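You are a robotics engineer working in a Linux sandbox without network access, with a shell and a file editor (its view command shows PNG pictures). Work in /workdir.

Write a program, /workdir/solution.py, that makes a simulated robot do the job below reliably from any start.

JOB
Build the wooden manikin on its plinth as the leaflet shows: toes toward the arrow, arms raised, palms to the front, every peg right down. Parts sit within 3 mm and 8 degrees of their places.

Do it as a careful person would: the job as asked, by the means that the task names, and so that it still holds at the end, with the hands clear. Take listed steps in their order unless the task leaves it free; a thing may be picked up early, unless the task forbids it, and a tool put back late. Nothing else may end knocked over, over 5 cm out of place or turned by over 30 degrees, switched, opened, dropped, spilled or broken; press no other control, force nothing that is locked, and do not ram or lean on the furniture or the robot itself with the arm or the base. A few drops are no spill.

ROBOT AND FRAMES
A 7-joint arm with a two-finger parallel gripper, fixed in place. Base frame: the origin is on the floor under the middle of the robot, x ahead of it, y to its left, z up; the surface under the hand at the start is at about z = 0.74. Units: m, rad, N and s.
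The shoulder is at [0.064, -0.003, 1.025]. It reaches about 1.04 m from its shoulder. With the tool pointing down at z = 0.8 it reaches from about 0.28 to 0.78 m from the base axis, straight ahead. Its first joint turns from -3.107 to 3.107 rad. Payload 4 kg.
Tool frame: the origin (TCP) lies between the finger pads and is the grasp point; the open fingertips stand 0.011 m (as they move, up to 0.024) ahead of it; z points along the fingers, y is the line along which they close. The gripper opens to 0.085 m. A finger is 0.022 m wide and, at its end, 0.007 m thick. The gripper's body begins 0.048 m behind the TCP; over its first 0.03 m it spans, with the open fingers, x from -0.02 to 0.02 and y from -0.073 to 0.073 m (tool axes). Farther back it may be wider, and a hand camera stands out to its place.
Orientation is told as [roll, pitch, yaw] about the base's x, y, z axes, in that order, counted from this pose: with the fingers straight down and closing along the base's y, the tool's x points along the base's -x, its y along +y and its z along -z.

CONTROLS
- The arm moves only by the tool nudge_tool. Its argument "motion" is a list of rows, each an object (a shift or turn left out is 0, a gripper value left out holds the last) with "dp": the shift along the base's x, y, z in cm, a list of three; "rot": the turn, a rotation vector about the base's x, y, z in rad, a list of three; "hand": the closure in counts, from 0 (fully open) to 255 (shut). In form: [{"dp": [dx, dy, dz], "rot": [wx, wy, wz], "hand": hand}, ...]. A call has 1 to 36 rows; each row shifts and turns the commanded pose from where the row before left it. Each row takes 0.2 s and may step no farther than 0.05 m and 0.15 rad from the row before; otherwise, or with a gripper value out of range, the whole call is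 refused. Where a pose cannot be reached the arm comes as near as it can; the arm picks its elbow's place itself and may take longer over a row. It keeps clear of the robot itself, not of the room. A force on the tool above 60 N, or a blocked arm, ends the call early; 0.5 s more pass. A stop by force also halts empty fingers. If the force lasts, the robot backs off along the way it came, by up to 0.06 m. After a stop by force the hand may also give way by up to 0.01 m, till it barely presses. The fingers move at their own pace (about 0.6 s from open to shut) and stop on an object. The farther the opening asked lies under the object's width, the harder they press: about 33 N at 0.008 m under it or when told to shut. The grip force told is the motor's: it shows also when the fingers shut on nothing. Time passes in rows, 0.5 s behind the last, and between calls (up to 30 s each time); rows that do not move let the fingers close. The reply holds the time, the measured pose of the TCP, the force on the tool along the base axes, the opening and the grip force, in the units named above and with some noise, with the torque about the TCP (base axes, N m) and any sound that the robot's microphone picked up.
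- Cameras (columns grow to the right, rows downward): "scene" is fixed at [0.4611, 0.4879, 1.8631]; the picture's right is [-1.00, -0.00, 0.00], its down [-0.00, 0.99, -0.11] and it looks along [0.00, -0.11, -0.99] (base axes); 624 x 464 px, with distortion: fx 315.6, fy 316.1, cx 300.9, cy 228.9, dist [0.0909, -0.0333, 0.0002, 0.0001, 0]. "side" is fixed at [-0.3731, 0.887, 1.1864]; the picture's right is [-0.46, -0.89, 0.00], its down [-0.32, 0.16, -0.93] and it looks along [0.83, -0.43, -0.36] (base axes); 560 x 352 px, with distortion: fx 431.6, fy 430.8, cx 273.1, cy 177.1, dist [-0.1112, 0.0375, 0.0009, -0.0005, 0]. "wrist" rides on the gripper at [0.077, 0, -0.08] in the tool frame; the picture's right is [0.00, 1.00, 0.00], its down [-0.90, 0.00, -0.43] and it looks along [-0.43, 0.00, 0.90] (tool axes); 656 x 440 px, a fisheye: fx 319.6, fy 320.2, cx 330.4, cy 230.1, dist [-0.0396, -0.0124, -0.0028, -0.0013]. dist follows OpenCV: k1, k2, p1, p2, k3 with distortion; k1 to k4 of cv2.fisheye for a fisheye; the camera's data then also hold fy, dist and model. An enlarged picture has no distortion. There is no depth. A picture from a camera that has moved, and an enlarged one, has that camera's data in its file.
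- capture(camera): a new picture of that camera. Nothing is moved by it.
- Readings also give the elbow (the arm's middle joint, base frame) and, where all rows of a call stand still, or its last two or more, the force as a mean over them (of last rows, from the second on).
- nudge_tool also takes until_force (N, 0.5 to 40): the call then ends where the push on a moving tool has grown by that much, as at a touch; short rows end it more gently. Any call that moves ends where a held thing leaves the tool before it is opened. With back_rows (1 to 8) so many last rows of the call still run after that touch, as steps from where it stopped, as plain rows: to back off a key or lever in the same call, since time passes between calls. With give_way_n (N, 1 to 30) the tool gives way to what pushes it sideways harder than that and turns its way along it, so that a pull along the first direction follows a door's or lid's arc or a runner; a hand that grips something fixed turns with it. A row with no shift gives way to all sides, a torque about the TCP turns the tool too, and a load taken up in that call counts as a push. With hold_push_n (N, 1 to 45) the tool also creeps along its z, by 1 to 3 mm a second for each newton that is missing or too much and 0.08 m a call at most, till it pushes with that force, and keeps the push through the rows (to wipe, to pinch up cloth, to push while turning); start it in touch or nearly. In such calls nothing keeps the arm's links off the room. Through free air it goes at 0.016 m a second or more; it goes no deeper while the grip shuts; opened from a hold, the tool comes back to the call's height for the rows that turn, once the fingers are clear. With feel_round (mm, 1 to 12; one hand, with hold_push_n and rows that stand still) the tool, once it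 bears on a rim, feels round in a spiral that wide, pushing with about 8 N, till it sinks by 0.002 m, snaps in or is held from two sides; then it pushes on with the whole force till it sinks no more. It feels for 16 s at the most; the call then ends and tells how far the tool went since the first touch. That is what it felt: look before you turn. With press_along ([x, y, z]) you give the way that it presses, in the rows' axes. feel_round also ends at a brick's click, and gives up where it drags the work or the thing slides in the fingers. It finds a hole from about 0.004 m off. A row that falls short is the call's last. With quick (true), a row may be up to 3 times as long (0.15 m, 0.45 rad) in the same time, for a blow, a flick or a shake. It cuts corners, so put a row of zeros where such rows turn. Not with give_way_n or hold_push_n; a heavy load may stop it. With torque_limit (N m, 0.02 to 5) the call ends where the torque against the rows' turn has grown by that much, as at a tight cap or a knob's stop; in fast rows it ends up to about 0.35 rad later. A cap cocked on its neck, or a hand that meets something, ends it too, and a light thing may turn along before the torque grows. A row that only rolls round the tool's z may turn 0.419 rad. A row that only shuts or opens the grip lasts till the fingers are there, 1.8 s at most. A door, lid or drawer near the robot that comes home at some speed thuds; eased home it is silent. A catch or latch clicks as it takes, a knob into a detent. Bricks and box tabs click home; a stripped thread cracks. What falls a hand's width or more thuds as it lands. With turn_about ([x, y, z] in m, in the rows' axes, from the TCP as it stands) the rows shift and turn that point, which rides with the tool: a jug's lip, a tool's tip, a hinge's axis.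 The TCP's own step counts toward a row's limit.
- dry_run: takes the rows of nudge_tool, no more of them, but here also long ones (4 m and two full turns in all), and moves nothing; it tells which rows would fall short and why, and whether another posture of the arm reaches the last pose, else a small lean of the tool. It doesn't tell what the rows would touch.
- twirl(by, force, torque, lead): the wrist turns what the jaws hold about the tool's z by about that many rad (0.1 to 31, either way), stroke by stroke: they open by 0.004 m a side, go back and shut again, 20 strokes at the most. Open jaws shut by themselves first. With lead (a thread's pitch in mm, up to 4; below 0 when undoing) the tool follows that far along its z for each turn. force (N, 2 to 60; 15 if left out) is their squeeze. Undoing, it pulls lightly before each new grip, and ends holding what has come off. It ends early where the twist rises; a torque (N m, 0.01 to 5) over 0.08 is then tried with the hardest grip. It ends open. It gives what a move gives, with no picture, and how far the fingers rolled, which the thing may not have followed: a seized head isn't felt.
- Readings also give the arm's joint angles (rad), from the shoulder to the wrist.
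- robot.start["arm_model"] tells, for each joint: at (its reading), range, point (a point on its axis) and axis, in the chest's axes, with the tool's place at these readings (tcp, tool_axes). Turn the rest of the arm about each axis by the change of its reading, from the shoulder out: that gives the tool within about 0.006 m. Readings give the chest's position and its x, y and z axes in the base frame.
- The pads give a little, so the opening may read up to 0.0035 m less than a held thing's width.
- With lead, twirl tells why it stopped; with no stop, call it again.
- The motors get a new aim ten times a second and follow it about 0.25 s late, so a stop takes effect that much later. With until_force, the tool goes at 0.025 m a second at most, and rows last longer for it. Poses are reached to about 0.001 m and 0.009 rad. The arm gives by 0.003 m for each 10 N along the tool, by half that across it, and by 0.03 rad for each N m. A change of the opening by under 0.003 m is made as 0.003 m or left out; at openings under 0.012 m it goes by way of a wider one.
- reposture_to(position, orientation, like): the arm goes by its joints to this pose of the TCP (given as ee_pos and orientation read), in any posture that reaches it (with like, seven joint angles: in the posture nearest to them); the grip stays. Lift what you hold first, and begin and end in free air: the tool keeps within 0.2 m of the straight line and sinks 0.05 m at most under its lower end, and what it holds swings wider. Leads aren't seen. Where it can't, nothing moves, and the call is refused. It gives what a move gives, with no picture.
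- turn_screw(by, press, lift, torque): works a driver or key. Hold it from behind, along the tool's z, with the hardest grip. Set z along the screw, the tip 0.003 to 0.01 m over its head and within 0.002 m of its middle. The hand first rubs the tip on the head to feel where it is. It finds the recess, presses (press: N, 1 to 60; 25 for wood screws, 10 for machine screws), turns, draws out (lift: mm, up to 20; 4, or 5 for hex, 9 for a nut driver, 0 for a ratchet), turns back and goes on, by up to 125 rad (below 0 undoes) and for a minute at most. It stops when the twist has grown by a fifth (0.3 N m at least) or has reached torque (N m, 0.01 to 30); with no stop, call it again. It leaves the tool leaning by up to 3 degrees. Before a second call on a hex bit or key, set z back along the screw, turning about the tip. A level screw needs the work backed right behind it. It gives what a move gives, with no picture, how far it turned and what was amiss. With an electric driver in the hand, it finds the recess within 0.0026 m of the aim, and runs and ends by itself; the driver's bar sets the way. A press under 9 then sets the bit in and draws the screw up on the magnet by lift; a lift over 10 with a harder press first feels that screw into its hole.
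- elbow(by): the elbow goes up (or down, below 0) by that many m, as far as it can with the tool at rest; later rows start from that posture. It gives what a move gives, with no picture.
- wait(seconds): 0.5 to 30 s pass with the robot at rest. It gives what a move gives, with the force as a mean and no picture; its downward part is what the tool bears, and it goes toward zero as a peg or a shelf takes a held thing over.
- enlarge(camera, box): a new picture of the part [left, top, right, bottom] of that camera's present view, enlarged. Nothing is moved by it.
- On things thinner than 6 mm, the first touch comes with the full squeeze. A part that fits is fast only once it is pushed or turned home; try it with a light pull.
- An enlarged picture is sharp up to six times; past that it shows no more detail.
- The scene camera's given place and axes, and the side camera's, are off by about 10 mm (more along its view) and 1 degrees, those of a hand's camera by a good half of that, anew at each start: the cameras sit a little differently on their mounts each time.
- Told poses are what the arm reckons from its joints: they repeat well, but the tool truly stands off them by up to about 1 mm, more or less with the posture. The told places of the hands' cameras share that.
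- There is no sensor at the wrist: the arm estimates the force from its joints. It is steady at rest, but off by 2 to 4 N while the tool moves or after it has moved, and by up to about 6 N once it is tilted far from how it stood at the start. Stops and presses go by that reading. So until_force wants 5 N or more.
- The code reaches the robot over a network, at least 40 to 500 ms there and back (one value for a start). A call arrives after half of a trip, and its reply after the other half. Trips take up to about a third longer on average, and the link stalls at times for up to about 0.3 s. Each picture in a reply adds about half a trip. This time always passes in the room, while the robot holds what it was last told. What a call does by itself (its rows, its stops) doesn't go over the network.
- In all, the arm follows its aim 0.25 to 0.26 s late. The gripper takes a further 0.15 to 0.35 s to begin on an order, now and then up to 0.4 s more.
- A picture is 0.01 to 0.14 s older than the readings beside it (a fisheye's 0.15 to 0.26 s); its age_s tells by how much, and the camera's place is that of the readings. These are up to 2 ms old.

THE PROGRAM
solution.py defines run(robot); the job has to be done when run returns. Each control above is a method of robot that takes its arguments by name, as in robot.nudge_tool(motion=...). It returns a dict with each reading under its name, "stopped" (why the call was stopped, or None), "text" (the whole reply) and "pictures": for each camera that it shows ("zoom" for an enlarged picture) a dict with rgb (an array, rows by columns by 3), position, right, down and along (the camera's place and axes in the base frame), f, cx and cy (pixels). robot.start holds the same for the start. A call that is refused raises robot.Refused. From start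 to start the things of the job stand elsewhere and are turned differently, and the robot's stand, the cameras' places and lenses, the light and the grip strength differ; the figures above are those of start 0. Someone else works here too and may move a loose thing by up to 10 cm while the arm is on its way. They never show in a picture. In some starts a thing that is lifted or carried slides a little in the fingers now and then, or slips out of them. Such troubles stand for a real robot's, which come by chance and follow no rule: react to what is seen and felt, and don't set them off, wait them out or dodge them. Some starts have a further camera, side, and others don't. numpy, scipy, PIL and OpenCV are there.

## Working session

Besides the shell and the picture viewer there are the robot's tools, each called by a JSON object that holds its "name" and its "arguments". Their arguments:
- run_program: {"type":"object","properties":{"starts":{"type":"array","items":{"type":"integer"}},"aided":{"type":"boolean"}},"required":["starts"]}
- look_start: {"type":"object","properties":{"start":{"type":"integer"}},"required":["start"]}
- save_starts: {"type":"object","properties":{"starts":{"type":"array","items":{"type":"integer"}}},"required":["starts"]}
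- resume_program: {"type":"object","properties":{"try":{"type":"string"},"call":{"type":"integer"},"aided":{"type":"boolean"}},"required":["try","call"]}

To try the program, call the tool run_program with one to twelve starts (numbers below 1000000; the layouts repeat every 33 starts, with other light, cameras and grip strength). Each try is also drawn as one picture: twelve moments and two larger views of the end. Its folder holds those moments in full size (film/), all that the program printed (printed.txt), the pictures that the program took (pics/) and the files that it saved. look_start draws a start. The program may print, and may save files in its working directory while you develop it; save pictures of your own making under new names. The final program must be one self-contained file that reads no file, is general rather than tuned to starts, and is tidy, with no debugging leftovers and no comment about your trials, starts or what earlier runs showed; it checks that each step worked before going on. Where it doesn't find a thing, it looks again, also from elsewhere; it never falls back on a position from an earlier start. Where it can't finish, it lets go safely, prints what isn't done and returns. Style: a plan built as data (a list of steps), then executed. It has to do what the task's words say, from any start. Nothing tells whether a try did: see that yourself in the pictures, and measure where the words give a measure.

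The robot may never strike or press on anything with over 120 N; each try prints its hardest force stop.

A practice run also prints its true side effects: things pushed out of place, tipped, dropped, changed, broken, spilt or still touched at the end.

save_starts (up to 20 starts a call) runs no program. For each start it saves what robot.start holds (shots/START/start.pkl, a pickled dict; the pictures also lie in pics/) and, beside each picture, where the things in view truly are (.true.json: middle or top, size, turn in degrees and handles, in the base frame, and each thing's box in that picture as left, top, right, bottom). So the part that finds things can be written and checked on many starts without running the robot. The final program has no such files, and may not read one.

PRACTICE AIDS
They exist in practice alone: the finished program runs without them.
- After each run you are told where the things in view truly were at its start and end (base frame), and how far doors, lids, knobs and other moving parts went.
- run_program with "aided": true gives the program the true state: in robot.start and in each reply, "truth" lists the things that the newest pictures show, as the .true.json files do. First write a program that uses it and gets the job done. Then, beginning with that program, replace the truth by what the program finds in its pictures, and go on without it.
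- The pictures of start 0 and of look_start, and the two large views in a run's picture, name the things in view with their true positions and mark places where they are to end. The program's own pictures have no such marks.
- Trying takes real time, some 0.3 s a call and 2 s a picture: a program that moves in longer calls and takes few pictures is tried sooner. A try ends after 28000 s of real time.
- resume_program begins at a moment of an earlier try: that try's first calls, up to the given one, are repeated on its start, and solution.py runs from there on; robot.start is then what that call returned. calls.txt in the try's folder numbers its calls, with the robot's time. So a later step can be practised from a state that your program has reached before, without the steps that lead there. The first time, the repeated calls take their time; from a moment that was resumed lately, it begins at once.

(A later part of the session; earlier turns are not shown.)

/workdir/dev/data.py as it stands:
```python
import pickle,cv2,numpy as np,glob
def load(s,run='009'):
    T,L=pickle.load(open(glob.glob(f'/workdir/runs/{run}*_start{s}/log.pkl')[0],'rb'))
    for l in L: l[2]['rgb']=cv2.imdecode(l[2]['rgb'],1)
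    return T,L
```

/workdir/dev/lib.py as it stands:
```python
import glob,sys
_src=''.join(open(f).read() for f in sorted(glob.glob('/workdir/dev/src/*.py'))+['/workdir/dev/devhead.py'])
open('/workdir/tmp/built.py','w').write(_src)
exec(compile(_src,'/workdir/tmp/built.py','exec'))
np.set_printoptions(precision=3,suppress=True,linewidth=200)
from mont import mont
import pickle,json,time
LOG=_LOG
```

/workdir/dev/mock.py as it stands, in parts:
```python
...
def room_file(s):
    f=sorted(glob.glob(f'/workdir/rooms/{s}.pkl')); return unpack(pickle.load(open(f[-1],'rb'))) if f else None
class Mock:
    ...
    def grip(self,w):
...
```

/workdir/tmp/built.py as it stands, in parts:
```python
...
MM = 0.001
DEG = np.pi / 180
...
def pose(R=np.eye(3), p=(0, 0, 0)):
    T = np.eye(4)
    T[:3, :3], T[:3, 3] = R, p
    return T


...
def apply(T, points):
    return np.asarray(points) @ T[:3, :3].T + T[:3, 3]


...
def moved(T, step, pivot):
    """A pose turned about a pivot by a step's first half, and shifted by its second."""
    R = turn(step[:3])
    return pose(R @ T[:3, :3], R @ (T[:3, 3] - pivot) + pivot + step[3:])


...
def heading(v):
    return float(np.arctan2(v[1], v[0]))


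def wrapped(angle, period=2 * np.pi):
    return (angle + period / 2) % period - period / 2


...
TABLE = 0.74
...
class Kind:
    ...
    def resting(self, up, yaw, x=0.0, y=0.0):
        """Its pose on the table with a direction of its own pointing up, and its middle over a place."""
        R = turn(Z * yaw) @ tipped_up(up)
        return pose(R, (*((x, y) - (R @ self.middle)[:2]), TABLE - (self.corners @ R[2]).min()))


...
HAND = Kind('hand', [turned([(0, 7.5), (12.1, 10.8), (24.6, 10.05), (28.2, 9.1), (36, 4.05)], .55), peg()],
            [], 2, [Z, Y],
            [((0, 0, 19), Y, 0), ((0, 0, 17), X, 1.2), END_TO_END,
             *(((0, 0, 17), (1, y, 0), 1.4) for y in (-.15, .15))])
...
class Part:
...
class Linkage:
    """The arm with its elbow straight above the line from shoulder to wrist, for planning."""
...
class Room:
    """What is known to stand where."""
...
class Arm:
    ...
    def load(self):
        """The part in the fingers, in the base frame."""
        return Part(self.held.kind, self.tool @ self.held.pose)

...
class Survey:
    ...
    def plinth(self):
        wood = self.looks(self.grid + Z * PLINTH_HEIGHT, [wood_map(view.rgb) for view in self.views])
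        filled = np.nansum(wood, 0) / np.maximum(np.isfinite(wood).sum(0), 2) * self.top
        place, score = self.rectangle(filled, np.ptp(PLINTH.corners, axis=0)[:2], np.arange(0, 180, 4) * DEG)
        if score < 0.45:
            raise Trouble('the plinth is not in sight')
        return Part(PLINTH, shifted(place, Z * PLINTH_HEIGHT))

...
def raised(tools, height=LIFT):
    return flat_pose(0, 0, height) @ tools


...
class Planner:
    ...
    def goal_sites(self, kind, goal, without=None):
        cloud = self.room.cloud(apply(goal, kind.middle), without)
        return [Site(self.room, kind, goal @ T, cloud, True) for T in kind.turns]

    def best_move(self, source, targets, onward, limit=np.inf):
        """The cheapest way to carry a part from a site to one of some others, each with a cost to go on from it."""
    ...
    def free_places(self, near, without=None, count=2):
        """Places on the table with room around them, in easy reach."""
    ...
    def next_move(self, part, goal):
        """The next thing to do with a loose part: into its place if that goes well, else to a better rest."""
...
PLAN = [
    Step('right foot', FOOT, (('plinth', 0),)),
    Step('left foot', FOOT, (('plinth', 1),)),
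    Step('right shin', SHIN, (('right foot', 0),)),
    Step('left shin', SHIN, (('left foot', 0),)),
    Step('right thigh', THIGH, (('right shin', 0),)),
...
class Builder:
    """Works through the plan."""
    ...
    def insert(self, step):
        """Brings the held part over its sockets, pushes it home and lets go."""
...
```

View /workdir/tmp/m.png

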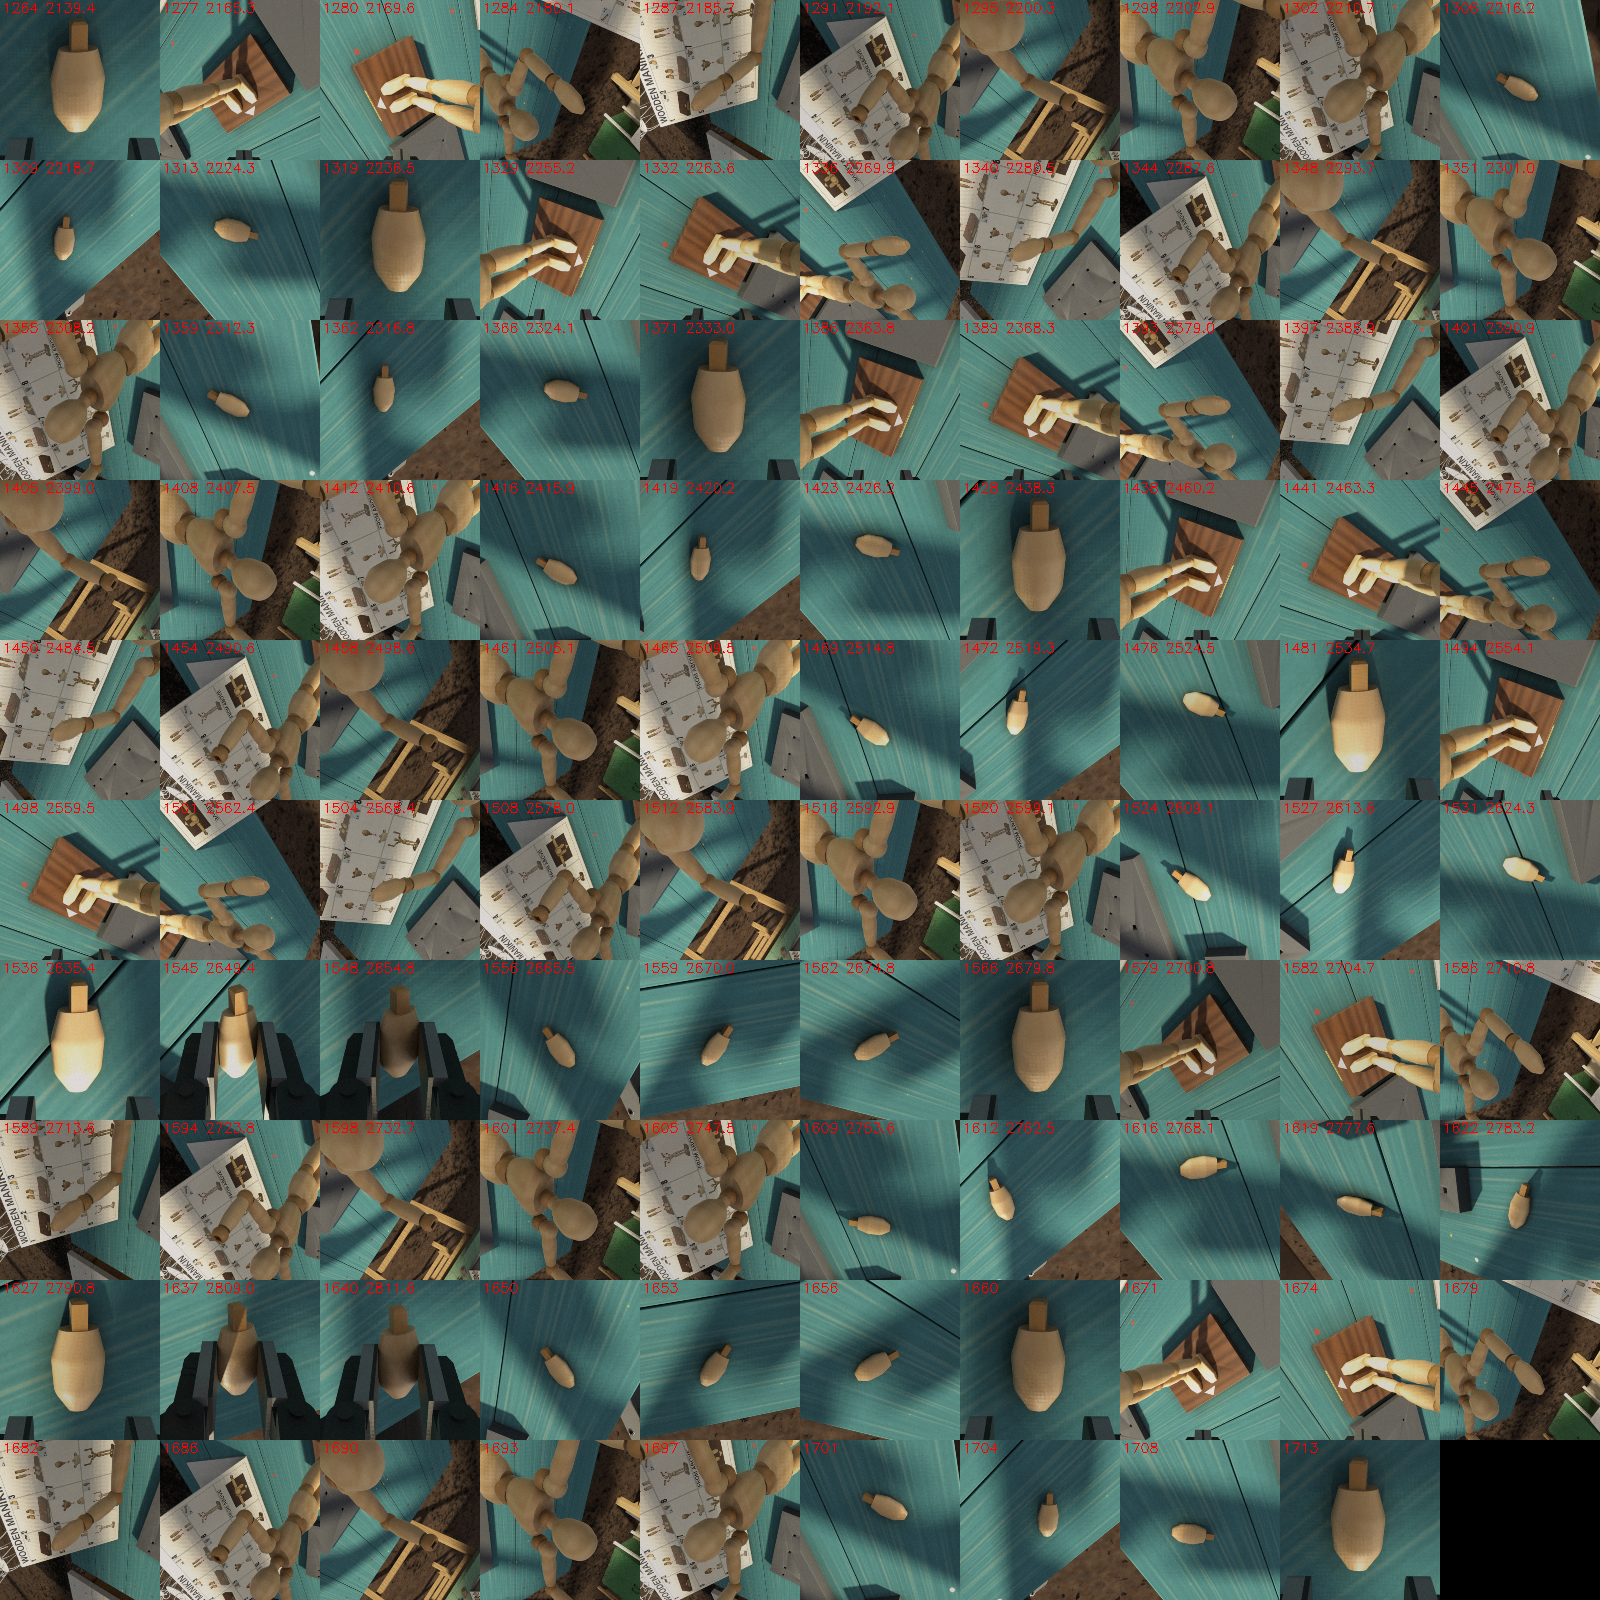

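```bash
cd /workdir; cat > tmp/p306.py <<'E'
import json, numpy as np
np.set_printoptions(precision=3, suppress=True)
d='runs/031_start306/pics/'
for n in (1086,1135,1143,1146,1165,1176,1179,1201,1208,1211,1230,1239,1242,1264,1319,1371,1428,1481,1536,1545,1548,1566,1627,1637,1640,1660,1713):
    j=json.load(open(d+'%d_zoom.json'%n))
    r,dn,al=[np.array(j[k]) for k in ('right','down','along')]
    print(n,np.array(j['position']),'right',r,'along',al, 'right-tilt %.0f'%np.degrees(np.arcsin(r[2])))
print(j.keys())
E
python3 tmp/p306.py; cat tmp/uf.py | head -120; ls shots | wc -l
```

```text
1086 [0.608 0.256 0.918] right [ 0.605 -0.796  0.001] along [-0.316 -0.241 -0.917] right-tilt 0
1135 [0.605 0.263 0.918] right [ 0.628 -0.778  0.013] along [-0.305 -0.262 -0.916] right-tilt 1
1143 [0.608 0.263 0.912] right [ 0.628 -0.779  0.003] along [-0.321 -0.262 -0.91 ] right-tilt 0
1146 [0.631 0.052 0.895] right [ 0.08  -0.997  0.004] along [-0.425 -0.038 -0.904] right-tilt 0
1165 [0.627 0.055 0.9  ] right [ 0.111 -0.994  0.013] along [-0.394 -0.055 -0.918] right-tilt 1
1176 [0.63  0.054 0.893] right [ 0.11  -0.994 -0.002] along [-0.416 -0.045 -0.908] right-tilt -0
1179 [0.631 0.052 0.896] right [ 0.082 -0.997  0.004] along [-0.426 -0.039 -0.904] right-tilt 0
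1201 [0.627 0.056 0.9  ] right [ 0.121 -0.993  0.008] along [-0.398 -0.056 -0.916] right-tilt 0
1208 [0.629 0.055 0.894] right [ 0.114 -0.994 -0.008] along [-0.403 -0.039 -0.914] right-tilt -0
1211 [0.632 0.052 0.895] right [ 0.083 -0.997  0.005] along [-0.424 -0.04  -0.905] right-tilt 0
1230 [0.626 0.054 0.9  ] right [ 0.134 -0.991 -0.009] along [-0.395 -0.045 -0.918] right-tilt -1
1239 [0.629 0.058 0.894] right [ 0.137 -0.991  0.011] along [-0.411 -0.067 -0.909] right-tilt 1
1242 [0.633 0.052 0.903] right [ 0.081 -0.997 -0.002] along [-0.429 -0.033 -0.903] right-tilt -0
1264 [0.627 0.03  0.9  ] right [-0.01  -1.     0.015] along [-0.402 -0.01  -0.916] right-tilt 1
1319 [0.627 0.038 0.898] right [-0.052 -0.999 -0.006] along [-0.404  0.026 -0.914] right-tilt -0
1371 [0.637 0.052 0.899] right [ 0.005 -1.    -0.007] along [-0.399  0.005 -0.917] right-tilt -0
1428 [0.64  0.07  0.899] right [-0.001 -1.     0.014] along [-0.41  -0.012 -0.912] right-tilt 1
1481 [0.644 0.083 0.9  ] right [-0.097 -0.995  0.008] along [-0.397  0.032 -0.917] right-tilt 0
1536 [0.653 0.098 0.899] right [-0.096 -0.995  0.03 ] along [-0.405  0.012 -0.914] right-tilt 2
1545 [0.653 0.095 0.894] right [-0.096 -0.995  0.012] along [-0.404  0.028 -0.915] right-tilt 1
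1548 [0.632 0.051 0.896] right [ 0.086 -0.996  0.001] along [-0.422 -0.038 -0.906] right-tilt 0
1566 [0.627 0.056 0.899] right [ 0.11  -0.994  0.012] along [-0.396 -0.055 -0.917] right-tilt 1
1627 [0.621 0.108 0.898] right [ 0.368 -0.93   0.008] along [-0.374 -0.156 -0.914] right-tilt 0
1637 [0.623 0.108 0.894] right [ 0.369 -0.929  0.011] along [-0.374 -0.159 -0.914] right-tilt 1
1640 [0.632 0.051 0.897] right [ 0.084 -0.997  0.001] along [-0.423 -0.036 -0.905] right-tilt 0
1660 [0.625 0.056 0.899] right [ 0.136 -0.991 -0.011] along [-0.401 -0.044 -0.915] right-tilt -1
1713 [0.63  0.039 0.9  ] right [ 0.065 -0.998  0.003] along [-0.401 -0.029 -0.916] right-tilt 0
dict_keys(['position', 'right', 'down', 'along', 'f', 'cx', 'cy', 'age_s'])
import os; os.environ['OMP_NUM_THREADS']=os.environ['OPENBLAS_NUM_THREADS']='1'
import sys; sys.path.insert(0,'/workdir/dev'); sys.path.insert(0,'/workdir')
from mock import *
import solution, resource
cv2.setNumThreads(1)
solution.TIME_LIMIT=float(sys.argv[2])
robot=Mock(int(sys.argv[1])); solution.run(robot); print(robot.pics,robot.calls,[e[:3] for e in robot.events], resource.getrusage(0).ru_maxrss//1024)
76
```

```bash
cd /workdir; sed -n 1,140p dev/mock.py; ls rooms | head -50; ls shots | tr '\n' ' '; nproc; free -g | head -2
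```

```text
from dv import *
import glob,os
def room_file(s):
    f=sorted(glob.glob(f'/workdir/rooms/{s}.pkl')); return unpack(pickle.load(open(f[-1],'rb'))) if f else None
class Mock:
    class Refused(Exception): pass
    def __init__(self,s,seed=0):
        self.start=st=pickle.load(open(f'/workdir/shots/{s}/start.pkl','rb')); self.rng=np.random.default_rng(seed)
        self.tool=pose(Rotation.from_euler('xyz',st['orientation']).as_matrix()@DOWN,st['ee_pos']); self.aim=self.tool.copy()
        self.lens={k:v for k,v in st['pictures']['wrist'].items() if k!='rgb'}; self.mount=inverse(self.tool)@told_pose(self.lens)
        self.E=pose(turn(self.rng.normal(0,.005,3)),self.rng.normal(0,.003,3)); self.K=Linkage(st)
        self.opening=.085; self.t=0; self.held=None; self.roll=st['joint angles'][6]; self.events=[]; self.calls=0; self.pics=0; self.hook=None
        R=room_file(s); self.boxes=[]
        if R:
            dz=R['table']-TABLE; self.parts=[Part(p.kind,shifted(p.pose,-Z*dz)) for p in [R['plinth']]+R['loose']]; self.edges=R['edges']; self.leaflet=R['leaflet']+(R['leaflet'][3]-R['leaflet'][0])*np.array([.03,.03,0,0]*2)[:,None]
            self.boxes=[shifted(t.pose,-Z*dz) for t in R['trays']]; self.boxes=[apply(T,t.kind.corners) for T,t in zip(self.boxes,R['trays'])]
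        else:
            seen={}
            for f in glob.glob(f'/workdir/shots/{s}/pics/*.true.json'):
                d=json.load(open(f))
                for t in (d if isinstance(d,list) else d['things']): seen[(t['name'],tuple(t['centre']))]=t
            self.parts=sorted([min(truth_parts(t),key=lambda p:abs(p.skin[:,2].min()-TABLE)) for t in seen.values()],key=lambda p:p.kind is not PLINTH)
            self.edges=ConvexHull(table_outline(st['pictures']['scene'])).equations; self.leaflet=None
        if self.leaflet is not None: self.boxes.append(self.leaflet)
        self.clouds=[skin(b,.004) for b in self.boxes]
        u=np.dstack(np.meshgrid(np.arange(656),np.arange(440))).astype(float); xy=(u-(self.lens['cx'],self.lens['cy']))/(self.lens['f'],self.lens['fy']); r=np.linalg.norm(xy,axis=2,keepdims=True)+1e-9
        A=np.linspace(0,1.3,500); a=np.interp(r,A*np.polyval([*self.lens['dist'][::-1],1],A**2),A); self.rays=np.dstack([xy/r*np.sin(a),np.cos(a)])
    def reply(self,stopped=None,force=(0,0,0)):
        self.calls+=1; q=self.K.solve(self.tool)[0][0]; self.roll+=wrapped(q[5]-self.roll)
        if self.hook: self.hook(self)
        return {'t':self.t,'ee_pos':self.tool[:3,3].tolist(),'orientation':Rotation.from_matrix(self.tool[:3,:3]@DOWN).as_euler('xyz').tolist(),'opening':self.opening,'wrist_force':list(force),'torque':[0,0,0],'grasp_force':33. if self.held else 0.,
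                'chest position':self.start['chest position'],'joint angles':[q[0],q[1],0,q[2],q[3],q[4],self.roll],'stopped':stopped,'text':''}
    def event(self,*a):
        if not self.events or self.events[-1][1:3]!=a[:2]: self.events.append((round(self.t),)+a); log('   MOCK',*a)
    def seat(self,p):
        best=(None,None)
        for o in self.parts:
            if o is p: continue
            for sk in o.kind.sockets:
                root=apply(p.pose,X*.017*(p.kind is HIPS)); d=root-apply(o.pose,sk)
                if np.abs(d[:2]).max()<.005 and -.004<d[2]<.011 and p.pose[2,2]>.95: best=(o,d)
        return best
    def check(self):
        pieces,planes=gripper(self.opening); back=inverse(self.tool)
        if min(apply(self.tool,c)[:,2].min() for c in pieces)<TABLE-.0003: self.event('HIT','table')
        for name,pts in [(p.kind.name,p.skin) for p in self.parts if not self.held or p is not self.held[0]]+[('box',c) for c in self.clouds]:
            l=apply(back,pts); l=l[(np.abs(l[:,:2]).max(1)<.11)&(l[:,2]<.03)]
            if len(l):
                g=min(beyond(pl,l).min() for pl in planes)
                if g<-.0004: self.event('HIT',name,round(g*1e3,1))
            if self.held:
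                p=self.held[0]; l=apply(inverse(p.pose),pts); l=l[np.linalg.norm(l-p.kind.middle,axis=1)<p.kind.radius]
                if len(l) and self.seat(p)[0] is None and min(beyond(pl,l).min() for pl in p.kind.faces[:-1])<-.002: self.event('HELD HIT',name)
    def grip(self,w):
        if self.held and w>self.opening+.001:
            p=self.held[0]; self.held=None; o,d=self.seat(p)
            if o is not None and d[2]<.008:
                self.event('seated',p.kind.name,d*1e3); yaw=heading(p.pose[:3,0]); y0=heading(o.pose[:3,0]); p.pose=flat_pose(*(p.pose[:3,3]-d),yaw-wrapped(yaw-y0,np.pi/2))
            else:
                h=p.skin[:,2].min()-TABLE; self.event('put',p.kind.name,round(h*1e3,1),round(min(np.arccos(min(1,u@p.pose[2,:3])) for u in steady_ups(p.kind.pieces))/DEG))
                if not .012<h<.02: p.pose=shifted(p.pose,-Z*h)
        if self.held: return
        if w<self.opening:
            for p in self.parts[1:]:
                l=apply(inverse(self.tool),p.skin); tip=fingertip(max(w,.015)); l=l[(abs(l[:,0])<.011)&(l[:,2]<tip)&(l[:,2]>tip-.0375)&(abs(l[:,1])<self.opening/2+.002)]
                if len(l) and np.ptp(l[:,1])>w:
                    c=(l[:,1].max()+l[:,1].min())/2; p.pose=shifted(p.pose,-c*self.tool[:3,1]); w=np.ptp(l[:,1])-.0004
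                    self.held=(p,inverse(self.tool)@p.pose); self.event('gripped',p.kind.name,round(c*1e3,1))
        self.opening=w; self.check()
    def nudge_tool(self,motion,until_force=None,**k):
        assert 1<=len(motion)<=36
        for r in motion:
            dp=np.array(r.get('dp',[0,0,0]))/100; w=np.array(r.get('rot',[0,0,0.]))
            if np.linalg.norm(dp)>.05 or np.linalg.norm(w)>.15: raise self.Refused(str(r))
        for r in motion:
            dp=np.array(r.get('dp',[0,0,0]))/100; w=np.array(r.get('rot',[0,0,0.])); self.t+=max(.2,np.linalg.norm(dp)/.025*bool(until_force))
            n=int(np.linalg.norm(dp)/(.001 if until_force and self.held else .02))+1
            for _ in range(n):
                self.aim=pose(turn(w/n)@self.aim[:3,:3],self.aim[:3,3]+dp/n); s,d=difference(self.aim,self.tool); old=self.tool
                self.tool=pose(turn(np.round(s/(.5*DEG))*.5*DEG)@self.tool[:3,:3],self.tool[:3,3]+np.round(d,3))
                q,m=self.K.solve(self.tool); self.roll+=wrapped(q[0,5]-self.roll)
                if m[0]<-.15 or abs(self.roll)>3.05: self.event('IK','limit',q[0],self.roll)
                if self.held:
                    p=self.held[0]; p.pose=self.tool@self.held[1]; o,e=self.seat(p)
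                    if d[2]<0 and ((o is not None and (e[2]<-.0005 or (np.abs(e[:2]).max()>.0011 and e[2]<.01))) or p.skin[:,2].min()<TABLE-.0005):
                        self.tool=old; self.aim=old.copy(); p.pose=old@self.held[1]; self.t+=1
                        if o is not None and e[2]>0: self.event('RIM',p.kind.name,e*1e3)
                        return self.reply('force',(0,0,until_force or 60))
                if dp.any() or w.any(): self.check()
            if 'hand' in r: self.grip(.085*(1-r['hand']/255)); self.t+=.6
        self.t+=.7
        return self.reply()
    def wait(self,seconds): self.t+=seconds; return self.reply()
    def reposture_to(self,**k): self.aim=self.tool.copy(); return self.reply()
    def render(self,lens,rays):
        C=self.tool@self.E@self.mount; eye=C[:3,3]; D=rays@C[:3,:3].T; self.pics+=1
        depth=np.where(D[...,2]<-1e-3,(TABLE-eye[2])/np.minimum(D[...,2],-1e-3),9); P=eye+D*depth[...,None]
        im=np.where(((P[...,:2]@self.edges[:,:2].T+self.edges[:,2]).max(-1)<0)[...,None],(60,140,140),(130,100,70)).astype(np.float32)
        things=[(apply(p.pose,c),p.pose,f,(150,90,60) if p.kind is PLINTH else (215,180,130) if i==0 else (180,130,80),p) for p in self.parts for i,(c,f) in enumerate(zip(p.kind.pieces,p.kind.faces))]
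        things+=[(b,np.eye(4),faces(b),(230,230,225) if b is self.leaflet else (100,100,108),None) for b in self.boxes]
        things+=[(apply(self.tool,c),self.tool,f,(40,40,42),None) for c,f in list(zip(*gripper(self.opening)))[:6]]
        for c,T,f,col,p in things:
            l=apply(inverse(C),c if p is not None and p.kind is not PLINTH else skin(c,.03))
            if l[:,2].max()<.01: continue
            u=project(lens,l); a=np.maximum(np.floor(u.min(0))-2,0).astype(int); b=np.minimum(np.ceil(u.max(0))+3,im.shape[1::-1]).astype(int)
            if (b<=a).any(): continue
            sl=np.s_[a[1]:b[1],a[0]:b[0]]; d=(D[sl]@T[:3,:3]).astype(np.float32); e=apply(inverse(T),eye); s0=(f[:,:3]@e+f[:,3]).astype(np.float32); front=s0>0
            if not front.any(): continue
            rf=d@f[front,:3].T.astype(np.float32); tf=np.where(rf<0,-s0[front]/np.minimum(rf,-1e-9),9); k=tf.argmax(-1); t=tf.max(-1)
            hit=(t<depth[sl])&((d@(f[~front,:3].T/-s0[~front]).astype(np.float32)).max(-1)*t<1)
            n=f[front,:3][k]@T[:3,:3].T; shade=(.72+.3*(n@unit((.4,.3,.85))))[...,None]*col
            if p is not None:
                L=e+d*t[...,None]
                for sk in p.kind.sockets:
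                    m=np.abs(L-sk)[...,:2].max(-1); top=abs(L[...,2]-sk[2])<2e-4; shade[top&(m<MOUTH)]*=.7; m2=np.abs(L-d/np.minimum(d[...,2:],-1e-3)*CHAMFER-sk)[...,:2].max(-1); shade[top&(m<MOUTH)&(m2<BORE)]*=.4
                if p.kind is PLINTH: shade[(L[...,2]>-1e-4)&(L[...,1]<-.038)&(abs(L[...,0])<L[...,1]+.05)]=235
            im[sl][hit]=shade[hit]; depth[sl][hit]=t[hit]
        im=cv2.GaussianBlur(im,(0,0),.8)+self.rng.normal(0,2,im.shape[:2])[...,None]
        C=self.tool@self.mount
        return dict(lens,rgb=im.clip(0,255).astype(np.uint8),position=C[:3,3],right=C[:3,0],down=C[:3,1],along=C[:3,2])
    def capture(self,camera): return self.start if camera=='scene' else {'pictures':{'wrist':self.render(self.lens,self.rays)}}
    def enlarge(self,camera,box):
        assert 0<=box[0]<box[2]<=656 and 0<=box[1]<box[3]<=440,box
        r=self.rays[[box[1],box[3]-1],[box[0],box[2]-1]]; r=r[:,:2]/r[:,2:]; N=440; f=N/np.ptp(r,axis=0).max(); c=N/2-f*r.mean(0)
        u=np.dstack(np.meshgrid(np.arange(N),np.arange(N)))
        return {'pictures':{'zoom':self.render({'f':f,'cx':c[0],'cy':c[1]},unit(np.dstack([(u-c)/f,np.ones((N,N))])))}}
0.pkl
1.pkl
10.pkl
11.pkl
12.pkl
13.pkl
14.pkl
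15.pkl
16.pkl
17.pkl
18.pkl
19.pkl
2.pkl
20.pkl
21.pkl
22.pkl
23.pkl
24.pkl
25.pkl
26.pkl
27.pkl
28.pkl
29.pkl
3.pkl
30.pkl
31.pkl
32.pkl
4.pkl
5.pkl
6.pkl
7.pkl
8.pkl
9.pkl
0 1 10 11 12 13 14 15 16 17 18 19 2 20 21 22 23 230 231 232 233 234 235 236 237 238 239 24 240 241 242 243 244 245 246 247 248 249 25 250 251 252 253 254 255 256 257 258 259 26 260 261 262 263 264 265 266 267 268 269 27 28 29 3 30 31 32 33 34 35 4 5 6 7 8 9 2
               total        used        free      shared  buff/cache   available
Mem:               3           0           3           0           0           3
```

```bash
cd /workdir; sed -n 38,144p dev/src/00_head.py; grep -n "^def \|^class \|^[A-Z_, ]* = " dev/src/20_vision.py; sed -n '/^def fit(/,/^def /p;/^def squared/,/^def /p;/^def slack/,/^def /p' dev/src/20_vision.py
```

```text
SETBACKS = (Trouble, ValueError)        # the latter where pictures leave nothing to fit


# ---------------------------------------------------------------- geometry

def unit(v):
    v = np.asarray(v, float)
    return v / np.linalg.norm(v, axis=-1, keepdims=True)


def turn(vector):
    return cv2.Rodrigues(np.asarray(vector, float))[0]


def turn_vector(R):
    return Rotation.from_matrix(R).as_rotvec()


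def pose(R=np.eye(3), p=(0, 0, 0)):
    T = np.eye(4)
    T[:3, :3], T[:3, 3] = R, p
    return T


def flat_pose(x, y, z, yaw=0.0):
    return pose(turn(Z * yaw), (x, y, z))


def inverse(T):
    return pose(T[:3, :3].T, -T[:3, :3].T @ T[:3, 3])


def apply(T, points):
    return np.asarray(points) @ T[:3, :3].T + T[:3, 3]


def shifted(T, shift):
    return pose(T[:3, :3], T[:3, 3] + shift)


def moved(T, step, pivot):
    """A pose turned about a pivot by a step's first half, and shifted by its second."""
    R = turn(step[:3])
    return pose(R @ T[:3, :3], R @ (T[:3, 3] - pivot) + pivot + step[3:])


def difference(A, B):
    """The turn vector and the shift that lead from pose B to pose A."""
    return turn_vector(A[:3, :3] @ B[:3, :3].T), A[:3, 3] - B[:3, 3]


def tipped_up(direction):
    """The shortest turn that takes a direction to the vertical."""
    direction = unit(direction)
    axis = np.cross(direction, Z)
    sine = np.linalg.norm(axis)
    return turn((axis / sine if sine > 1e-9 else X) * np.arctan2(sine, direction[2]))


def heading(v):
    return float(np.arctan2(v[1], v[0]))


def wrapped(angle, period=2 * np.pi):
    return (angle + period / 2) % period - period / 2


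def thinned(points, cell):
    """One of the points from each cell of a grid."""
    keys = np.round(points / cell).astype(np.int64) @ 100000 ** np.arange(points.shape[1])
    return points[np.unique(keys, return_index=True)[1]]


def box_corners(low, high):
    return np.array(list(itertools.product(*zip(low, high))), float)


def skin(corners, cell):
    """Points all over the convex hull of some corners."""
    points = [corners]
    for a, b, c in corners[ConvexHull(corners).simplices]:
        n = int(max(np.linalg.norm([b - a, c - a, c - b], axis=1)) / cell * 1.5) + 1
        i, j = np.triu_indices(n + 1)
        points.append(a + np.outer(i, b - a) / n + np.outer(j - i, c - a) / n)
    return thinned(np.vstack(points), cell)


def faces(corners):
    """The planes (normal, offset) that bound the convex hull of some corners."""
    planes = ConvexHull(corners).equations
    return planes[np.unique(np.round(planes * (300, 300, 300, 20000)), axis=0, return_index=True)[1]]


def beyond(planes, points):
    """How far points lie outside a convex solid; off its edges this is an underestimate."""
    return (points @ planes[:, :3].T + planes[:, 3]).max(-1)


def crosses(planes, eye, points):
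    """Whether the line of sight to each point runs through a convex solid."""
    start = planes[:, :3] @ eye + planes[:, 3]
    rate = (points - eye) @ planes[:, :3].T + 1e-12
    share = -start / rate
    enter = np.where(rate < 0, share, 0).max(1)
    return enter < np.where(rate > 0, share, 1).min(1).clip(None, 1)

4:def project(lens, local):
19:def told_pose(picture):
24:def sample(image, pixels, outside=0):
32:def soft(x):
36:def warmth(rgb):
41:def warm_map(rgb, cast=0.0):
46:def wood_map(rgb, on_table=False, on_tray=False, on_plinth=False):
71:def table_map(rgb, paling=0.06):
77:class Posture:
80:    USUAL_ERRORS = np.repeat((0.012, 0.008, 0.0015), (3, 3, 5))
88:            R = turn(axis * (angle - at))
89:            T = T @ pose(R, point - R @ point)
99:class View:
180:def outline(view, part, spacing):
206:def find_edges(view, at, normals, reach, rough):
226:def edge_misses(view, part, reach, others=()):
242:SQUARE = np.array([(1, 1, 0), (-1, 1, 0), (-1, -1, 0), (1, -1, 0)])
243:SOCKET_WEIGHT = 30        # a socket that is seen clearly counts as so many points of an outline
246:def crease_votes(view, part, others, creases, turns, shifts, lift=0.0):
267:def socket_creases(socket):
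272:def facing_sockets(view, part):
277:def socket_misses(view, part, reach, others):
296:def weights(misses, clear, reach):
302:WIDE = (9, 9, 6, 6, 4, 2.5, 2.5, 1.2, 1.2, 0.6, 0.4)
303:NEAR = (4, 2.5, 1.5, 1.2, 0.8, 0.5, 0.4, 0.4)
304:FINE = (1.5, 1, 0.6, 0.4, 0.4)
307:def slack(turns, shifts, axes=np.eye(3)):
313:def fit(part, views, others=(), reaches=NEAR, stiffness=slack(12, 20), pivot=None, sockets=False):
327:            J = np.c_[np.cross(points - centre, ways), ways]
334:def support(part, views, others=(), piece=None):
346:def woodiness(part, views, others=()):
353:def presence(part, views, others=()):
357:def lenient_support(part, views, others=()):
363:def polished(part, views, others):
372:def socket_support(part, views, others=()):
378:def square_scores(part, view, others, turns):
388:def squared(part, views, others=(), doubt=np.inf):
405:def calibrate(sightings, errors, reaches):
409:        H = np.diag(np.r_[np.tile(np.repeat((0.1, 0.02), 3), len(sightings)), Posture.USUAL_ERRORS] ** -2.0)
417:                J = np.c_[np.cross(points - part.middle, ways), ways,
def slack(turns, shifts, axes=np.eye(3)):
    """The stiffness that lets a fit turn by so many degrees about some axes, and shift by so many mm along them."""
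    both = np.kron(np.eye(2), axes)
    return both @ np.diag(np.r_[np.ones(3) * turns * DEG, np.ones(3) * shifts * MM] ** -2.0) @ both.T


def fit(part, views, others=(), reaches=NEAR, stiffness=slack(12, 20), pivot=None, sockets=False):
def fit(part, views, others=(), reaches=NEAR, stiffness=slack(12, 20), pivot=None, sockets=False):
    """The part where its outline, and its sockets if asked, best meet the edges in some pictures.

    The search narrows through reaches (mm). The stiffness holds it at a pivot of its own, else at its middle.
    """
    start, part = part, Part(part.kind, part.pose)
    pivot = part.kind.middle if pivot is None else pivot
    for reach in np.array(reaches) * MM:
        centre = apply(part.pose, pivot)
        away = np.r_[difference(part.pose, start.pose)[0], centre - apply(start.pose, pivot)]
        H, g = stiffness + np.diag(np.repeat((0.08, reach), 3) ** -2.0), -stiffness @ away
        measures = (edge_misses, socket_misses) if sockets and reach < 3 * MM else (edge_misses,)
        for view, measure in itertools.product(views, measures):
            points, _, ways, misses, clear = measure(view, part, reach, others)
            J = np.c_[np.cross(points - centre, ways), ways]
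            w = weights(misses, clear, reach)
            H, g = H + J.T @ (J * w[:, None]), g + J.T @ (w * misses)
        part.pose = moved(part.pose, np.linalg.solve(H, g), centre)
    return part


def support(part, views, others=(), piece=None):
def squared(part, views, others=(), doubt=np.inf):
    """A round part turned about its axis as its square socket and peg show, and how clearly they do.

    doubt is how far off its present turn may be.
    """
    if part.kind.ways < 4:
        return part, np.inf
    turns = np.arange(-45, 45, 1.5) * DEG
    scores = sum(square_scores(part, view, others, turns) for view in views)
    scores = ndimage.gaussian_filter1d(scores, 1.3, mode='wrap') - 0.5 * np.minimum((turns / doubt) ** 2, 4)
    k = scores.argmax()
    a, b, c = scores[[k - 1, k, (k + 1) % len(turns)]]
    best = turns[k] + 0.75 * DEG * (a - c) / (a - 2 * b + c - 1e-9)
    lead = b - scores[np.abs(wrapped(turns - best, np.pi / 2)) > 0.2].max()
    return Part(part.kind, part.pose @ flat_pose(0, 0, 0, best)), lead


def calibrate(sightings, errors, reaches):
```

```bash
cd /workdir; cat dev/dv.py | head -30; cat > tmp/lie1.py <<'E'
import os; os.environ['OMP_NUM_THREADS']=os.environ['OPENBLAS_NUM_THREADS']='1'
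import sys,time; sys.path.insert(0,'/workdir/dev'); sys.path.insert(0,'/workdir')
from mock import *
np.set_printoptions(precision=2, suppress=True, linewidth=200)
def setup(s,upto=14):
    st=pickle.load(open(f'/workdir/shots/{s}/start.pkl','rb')); R=room_file(s)
    b=Builder.__new__(Builder); b.room=room=Room(Linkage(st))
    room.table,room.edges,room.leaflet,room.trays,room.plinth=[R[k] for k in ('table','edges','leaflet','trays','plinth')]
    room.unknown_height=0
    for step in PLAN[:upto]: room.built[step.name]=Part(step.kind,b.goal(step))
    return b,room
def show(part,move):
    if not move: return 'none'
    return 'cost %.2f %s w %.1f tilts %.0f %.0f tcp %s'%(move.cost,'final' if move.target.final else 'rest %.0f'%(np.arccos(move.target.pose[2,2])/DEG),move.width*1e3,*[np.arccos(-(T@move.grip)[2,2])/DEG for T in (part.pose,move.target.pose)],move.grip[:3,3]*1e3)
if __name__=='__main__':
    b,room=setup(9); print(room.plinth.pose[:3,3],heading(room.plinth.pose[:3,0])/DEG, HAND.rests)
    goal=b.goal(PLAN[14]); print(goal[:3,3]); P=Planner(room)
    part=Part(HAND,raised(HAND.resting(HAND.rests[1],0.3,0.564,0.023),room.table-TABLE)); room.loose=[part]
    for k in range(3):
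        t=time.time(); m=P.next_move(part,goal); print(show(part,m),m.target.pose[:3,3],heading(m.target.pose[:3,2])/DEG,time.time()-t)
        if m.target.final: break
        if m.target.pose[2,2]<.5:
            T=m.target.pose
            for roll in (-6,-3,0,3,6):
              for pitch in (-3,0,3):
                part.pose=moved(T,np.r_[T[:3,2]*roll*DEG+T[:3,0]*pitch*DEG,0,0,0],apply(T,HAND.middle)); print('    ',roll,pitch,show(part,P.next_move(part,goal)))
        part.pose=m.target.pose
E
python3 tmp/lie1.py
```

```text
from lib import *
from data import load
KN={'foot':FOOT,'shin':SHIN,'thigh':THIGH,'hips':HIPS,'chest':CHEST,'head':HEAD,'upper arm':UPPER_ARM,'forearm':FOREARM,'hand':HAND}
def kind_of(t): return KN.get(t['name'].replace('manikin ',''),PLINTH)
def views_of(s):
    T,L=load(s)
    st=pickle.load(open(f'/workdir/shots/{s}/start.pkl','rb'))
    tool=pose(Rotation.from_euler('xyz',st['orientation']).as_matrix()@DOWN,st['ee_pos'])
    mount=inverse(tool)@told_pose(st['pictures']['wrist'])
    return T,[(tag,P,View(p,told_pose(p)@inverse(mount),.085,np.eye(4))) for tag,P,p in L]
def draw(view,parts,others=(),crop=None,reach=1*MM):
    im=view.rgb[...,::-1].astype(np.uint8).copy()
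    for part in parts:
        pts,_,_,m,c=edge_misses(view,part,reach,others)
        for q,mm,cc in zip(view.pixels(pts),m,c):
            cv2.circle(im,tuple(np.round(q*8).astype(int)),8,(0,200,0) if cc>.3 and abs(mm)<.4*MM else (0,0,255),-1,cv2.LINE_AA,3)
    if crop:
        u=view.pixels(parts[0].skin); c=(u.min(0)+u.max(0))/2; h=(u.max(0)-u.min(0)).max()/2+crop
        im=cv2.getRectSubPix(im,(int(2*h),int(2*h)),(float(c[0]),float(c[1])))
    return im
def truth_parts(t):
    k=kind_of(t); y=t['yaw']*DEG; tl=t['tilt']*DEG; Rs=[]
    for j in range(4 if t['tilt']>1 else 1):
        Rs.append(turn(Z*y)@turn(turn(Z*j*np.pi/2)@X*tl))
    if t['tilt']>60: Rs+=[turn(Z*(y+j*np.pi/2))@turn(X*tl) for j in range(1,4)]
    return [Part(k,pose(R,np.array(t['centre'])-R@k.middle)) for R in Rs]
[0.45 0.39 0.76] -44.88156282921782 [[ 0.05 -1.   -0.03]
 [-0.05  1.   -0.03]
 [ 0.    0.    1.  ]]
[0.52 0.33 1.09]
cost 5.08 final w 21.0 tilts 47 45 tcp [ 0.   20.71 26.39] [0.52 0.33 1.09] 0.0 0.26491260528564453
```

```bash
cd /workdir; cat > tmp/lie2.py <<'E'
from lie1 import *
b,room=setup(9); goal=b.goal(PLAN[14]); P=Planner(room)
for up in HAND.rests[:2]:
  T=min((raised(HAND.resting(up,y,0.556,0.045),room.table-TABLE) for y in np.arange(0,6.28,.02)),key=lambda T:abs(wrapped(heading(T[:3,2])-(np.pi+.11))))
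  part=Part(HAND,T); room.loose=[part]
  for roll in (-6,-3,0,3,6):
    for pitch in (-4,-2,0,2,4):
      for dz in (0,):
        part.pose=raised(moved(T,np.r_[T[:3,2]*roll*DEG+T[:3,0]*pitch*DEG,0,0,0],apply(T,HAND.middle)),dz*MM); print('    ',roll,pitch,dz,show(part,P.next_move(part,goal)))
E
cd tmp; python3 lie2.py
```

```text
     -6 -4 0 cost 9.54 rest 96 w 20.4 tilts 6 6 tcp [  3.01 -20.08  17.  ]
     -6 -2 0 cost 9.42 rest 94 w 20.4 tilts 4 4 tcp [  3.01 -20.08  17.  ]
     -6 0 0 cost 9.31 rest 92 w 20.4 tilts 2 2 tcp [  3.01 -20.08  17.  ]
     -6 2 0 cost 9.02 rest 90 w 46.4 tilts 6 6 tcp [  4.58 -17.1   12.7 ]
     -6 4 0 cost 9.13 rest 88 w 20.4 tilts 2 2 tcp [  3.01 -20.08  17.  ]
     -3 -4 0 cost 9.82 rest 96 w 20.4 tilts 9 9 tcp [  3.16 -21.06  18.02]
     -3 -2 0 cost 9.68 rest 94 w 20.4 tilts 5 5 tcp [  3.01 -20.08  17.  ]
     -3 0 0 cost 9.58 rest 92 w 20.4 tilts 3 3 tcp [  3.01 -20.08  17.  ]
     -3 2 0 cost 9.14 rest 90 w 46.4 tilts 6 6 tcp [ -0.   -17.71  12.7 ]
     -3 4 0 cost 9.41 rest 88 w 20.4 tilts 3 3 tcp [  3.01 -20.08  17.  ]
     0 -4 0 cost 10.09 rest 96 w 21.0 tilts 10 10 tcp [  0.   -21.27  18.03]
     0 -2 0 cost 10.09 rest 94 w 21.0 tilts 5 5 tcp [  0.   -20.28  10.5 ]
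     0 0 0 cost 12.30 rest 92 w 46.4 tilts 4 4 tcp [  6.5  -17.71  12.7 ]
     0 2 0 cost 9.37 rest 90 w 46.4 tilts 3 3 tcp [ -0.   -17.71  12.7 ]
     0 4 0 cost 9.66 rest 88 w 21.0 tilts 4 4 tcp [  0.   -20.28  17.  ]
     3 -4 0 cost 9.67 rest 96 w 21.0 tilts 6 6 tcp [  0.   -20.28  17.  ]
     3 -2 0 cost 9.54 rest 94 w 21.0 tilts 4 4 tcp [  0.   -20.28  17.  ]
     3 0 0 cost 9.40 rest 92 w 46.4 tilts 2 2 tcp [ -0.   -17.71  12.7 ]
     3 2 0 cost 9.08 rest 90 w 46.4 tilts 0 0 tcp [ -0.   -17.71  12.7 ]
     3 4 0 cost 9.26 rest 88 w 21.0 tilts 2 2 tcp [  0.   -20.28  17.  ]
     6 -4 0 cost 10.21 rest 96 w 21.0 tilts 10 10 tcp [  0.   -21.27  18.03]
     6 -2 0 cost 10.21 rest 94 w 21.0 tilts 5 5 tcp [  0.   -20.28  10.5 ]
     6 0 0 cost 9.98 rest 92 w 46.4 tilts 3 3 tcp [ -6.5  -17.71  12.7 ]
     6 2 0 cost 9.43 rest 90 w 46.4 tilts 3 3 tcp [ -0.   -17.71  12.7 ]
     6 4 0 cost 9.66 rest 88 w 21.0 tilts 4 4 tcp [  0.   -20.28  17.  ]
     -6 -4 0 cost 9.13 rest 88 w 20.4 tilts 2 2 tcp [-3.01 20.08 17.  ]
     -6 -2 0 cost 9.02 rest 90 w 46.4 tilts 6 6 tcp [-4.58 17.1  12.7 ]
     -6 0 0 cost 9.31 rest 92 w 20.4 tilts 2 2 tcp [-3.01 20.08 17.  ]
     -6 2 0 cost 9.42 rest 94 w 20.4 tilts 4 4 tcp [-3.01 20.08 17.  ]
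     -6 4 0 cost 9.54 rest 96 w 20.4 tilts 6 6 tcp [-3.01 20.08 17.  ]
     -3 -4 0 cost 9.41 rest 88 w 20.4 tilts 3 3 tcp [-3.01 20.08 17.  ]
     -3 -2 0 cost 9.14 rest 90 w 46.4 tilts 6 6 tcp [ 0.   17.71 12.7 ]
     -3 0 0 cost 9.58 rest 92 w 20.4 tilts 3 3 tcp [-3.01 20.08 17.  ]
     -3 2 0 cost 9.68 rest 94 w 20.4 tilts 5 5 tcp [-3.01 20.08 17.  ]
     -3 4 0 cost 9.82 rest 96 w 20.4 tilts 9 9 tcp [-3.16 21.06 18.02]
     0 -4 0 cost 9.66 rest 88 w 21.0 tilts 4 4 tcp [ 0.   20.28 17.  ]
     0 -2 0 cost 9.37 rest 90 w 46.4 tilts 3 3 tcp [ 0.   17.71 12.7 ]
     0 0 0 cost 12.30 rest 92 w 46.4 tilts 4 4 tcp [-6.5  17.71 12.7 ]
     0 2 0 cost 10.09 rest 94 w 21.0 tilts 5 5 tcp [ 0.   20.28 10.5 ]
     0 4 0 cost 10.09 rest 96 w 21.0 tilts 10 10 tcp [ 0.   21.27 18.03]
     3 -4 0 cost 9.26 rest 88 w 21.0 tilts 2 2 tcp [ 0.   20.28 17.  ]
     3 -2 0 cost 9.08 rest 90 w 46.4 tilts 0 0 tcp [ 0.   17.71 12.7 ]
     3 0 0 cost 9.40 rest 92 w 46.4 tilts 2 2 tcp [ 0.   17.71 12.7 ]
     3 2 0 cost 9.54 rest 94 w 21.0 tilts 4 4 tcp [ 0.   20.28 17.  ]
     3 4 0 cost 9.67 rest 96 w 21.0 tilts 6 6 tcp [ 0.   20.28 17.  ]
     6 -4 0 cost 9.66 rest 88 w 21.0 tilts 4 4 tcp [ 0.   20.28 17.  ]
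     6 -2 0 cost 9.43 rest 90 w 46.4 tilts 3 3 tcp [ 0.   17.71 12.7 ]
     6 0 0 cost 9.98 rest 92 w 46.4 tilts 3 3 tcp [ 6.5  17.71 12.7 ]
     6 2 0 cost 10.21 rest 94 w 21.0 tilts 5 5 tcp [ 0.   20.28 10.5 ]
     6 4 0 cost 10.21 rest 96 w 21.0 tilts 10 10 tcp [ 0.   21.27 18.03]
```

```bash
cd /workdir; cat > tmp/lie3.py <<'E'
from lie1 import *
b,room=setup(9); goal=b.goal(PLAN[14]); P=Planner(room)
up=HAND.rests[0]
def lying(x,y,h): return min((raised(HAND.resting(up,yy,x,y),room.table-TABLE) for yy in np.arange(0,6.28,.01)),key=lambda T:abs(wrapped(heading(T[:3,2])-h)))
T=lying(.556,.045,np.pi+.11); part=Part(HAND,T); room.loose=[part]
part.pose=moved(T,np.r_[T[:3,2]*-6*DEG,0,0,0],apply(T,HAND.middle))
m=P.next_move(part,goal); print(show(part,m),apply(m.target.pose,HAND.middle)*1e3,heading(m.target.pose[:3,2])/DEG,m.target.pose[2,:3],part.pose[2,:3])
goals=P.goal_sites(HAND,goal,part)
m2=P.best_move(m.target,goals,np.zeros(2)); print('onward',show(Part(HAND,m.target.pose),m2) if m2 else None)
part.pose=m.target.pose; print('again',show(part,P.next_move(part,goal)))
print('free',P.free_places(part.middle,part))
for h in range(0,360,15):
    part.pose=lying(.556,.045,h*DEG); print(h,show(part,P.next_move(part,goal)))
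E
cd tmp; python3 lie3.py
```

```text
cost 9.31 rest 92 w 20.4 tilts 2 2 tcp [  3.01 -20.08  17.  ] [555.    45.   745.92] 99.10069740706865 [ 0.16 -0.99 -0.03] [ 0.16 -0.99 -0.03]
onward cost 4.68 final w 20.4 tilts 32 60 tcp [  3.33 -22.2   20.73]
again cost 4.61 final w 20.4 tilts 32 60 tcp [  3.33 -22.2   20.73]
free [array([0.55, 0.04, 0.74]), array([ 0.68, -0.04,  0.74])]
0 cost 7.73 rest 0 w 21.0 tilts 32 60 tcp [  0.   -22.43  20.71]
15 cost 7.68 rest 0 w 21.0 tilts 32 60 tcp [  0.   -22.43  20.71]
30 cost 7.55 rest 0 w 21.0 tilts 32 60 tcp [  0.   -22.43  20.71]
45 cost 7.48 rest 0 w 21.0 tilts 32 60 tcp [  0.   -22.43  20.71]
60 cost 5.27 final w 21.0 tilts 47 45 tcp [  0.   -20.71  26.39]
75 cost 7.48 rest 0 w 21.0 tilts 32 60 tcp [  0.   -22.43  20.71]
90 cost 7.48 rest 0 w 21.0 tilts 32 60 tcp [  0.   -22.43  20.71]
105 cost 7.48 rest 0 w 21.0 tilts 32 60 tcp [  0.   -22.43  20.71]
120 cost 5.38 final w 21.0 tilts 47 45 tcp [  0.   -20.71  26.39]
135 cost 7.64 rest 0 w 21.0 tilts 32 60 tcp [  0.   -22.43  20.71]
150 cost 7.81 rest 0 w 21.0 tilts 32 60 tcp [  0.   -22.43  20.71]
165 cost 12.31 rest 92 w 46.4 tilts 4 4 tcp [  6.5  -17.71  12.7 ]
180 cost 12.30 rest 92 w 46.4 tilts 4 4 tcp [  6.5  -17.71  12.7 ]
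195 cost 12.30 rest 92 w 46.4 tilts 4 4 tcp [  6.5  -17.71  12.7 ]
210 cost 7.82 rest 0 w 21.0 tilts 32 60 tcp [  0.   -22.43  20.71]
225 cost 5.80 final w 21.0 tilts 47 45 tcp [  0.   -20.71  26.39]
240 cost 5.24 final w 21.0 tilts 47 45 tcp [  0.   -20.71  26.39]
255 cost 5.08 final w 21.0 tilts 47 45 tcp [  0.   -20.71  26.39]
270 cost 5.08 final w 21.0 tilts 47 45 tcp [  0.   -20.71  26.39]
285 cost 5.08 final w 21.0 tilts 47 45 tcp [  0.   -20.71  26.39]
300 cost 5.17 final w 21.0 tilts 47 45 tcp [  0.   -20.71  26.39]
315 cost 7.48 rest 0 w 21.0 tilts 32 60 tcp [  0.   -22.43  20.71]
330 cost 7.54 rest 0 w 21.0 tilts 32 60 tcp [  0.   -22.43  20.71]
345 cost 7.68 rest 0 w 21.0 tilts 32 60 tcp [  0.   -22.43  20.71]
```

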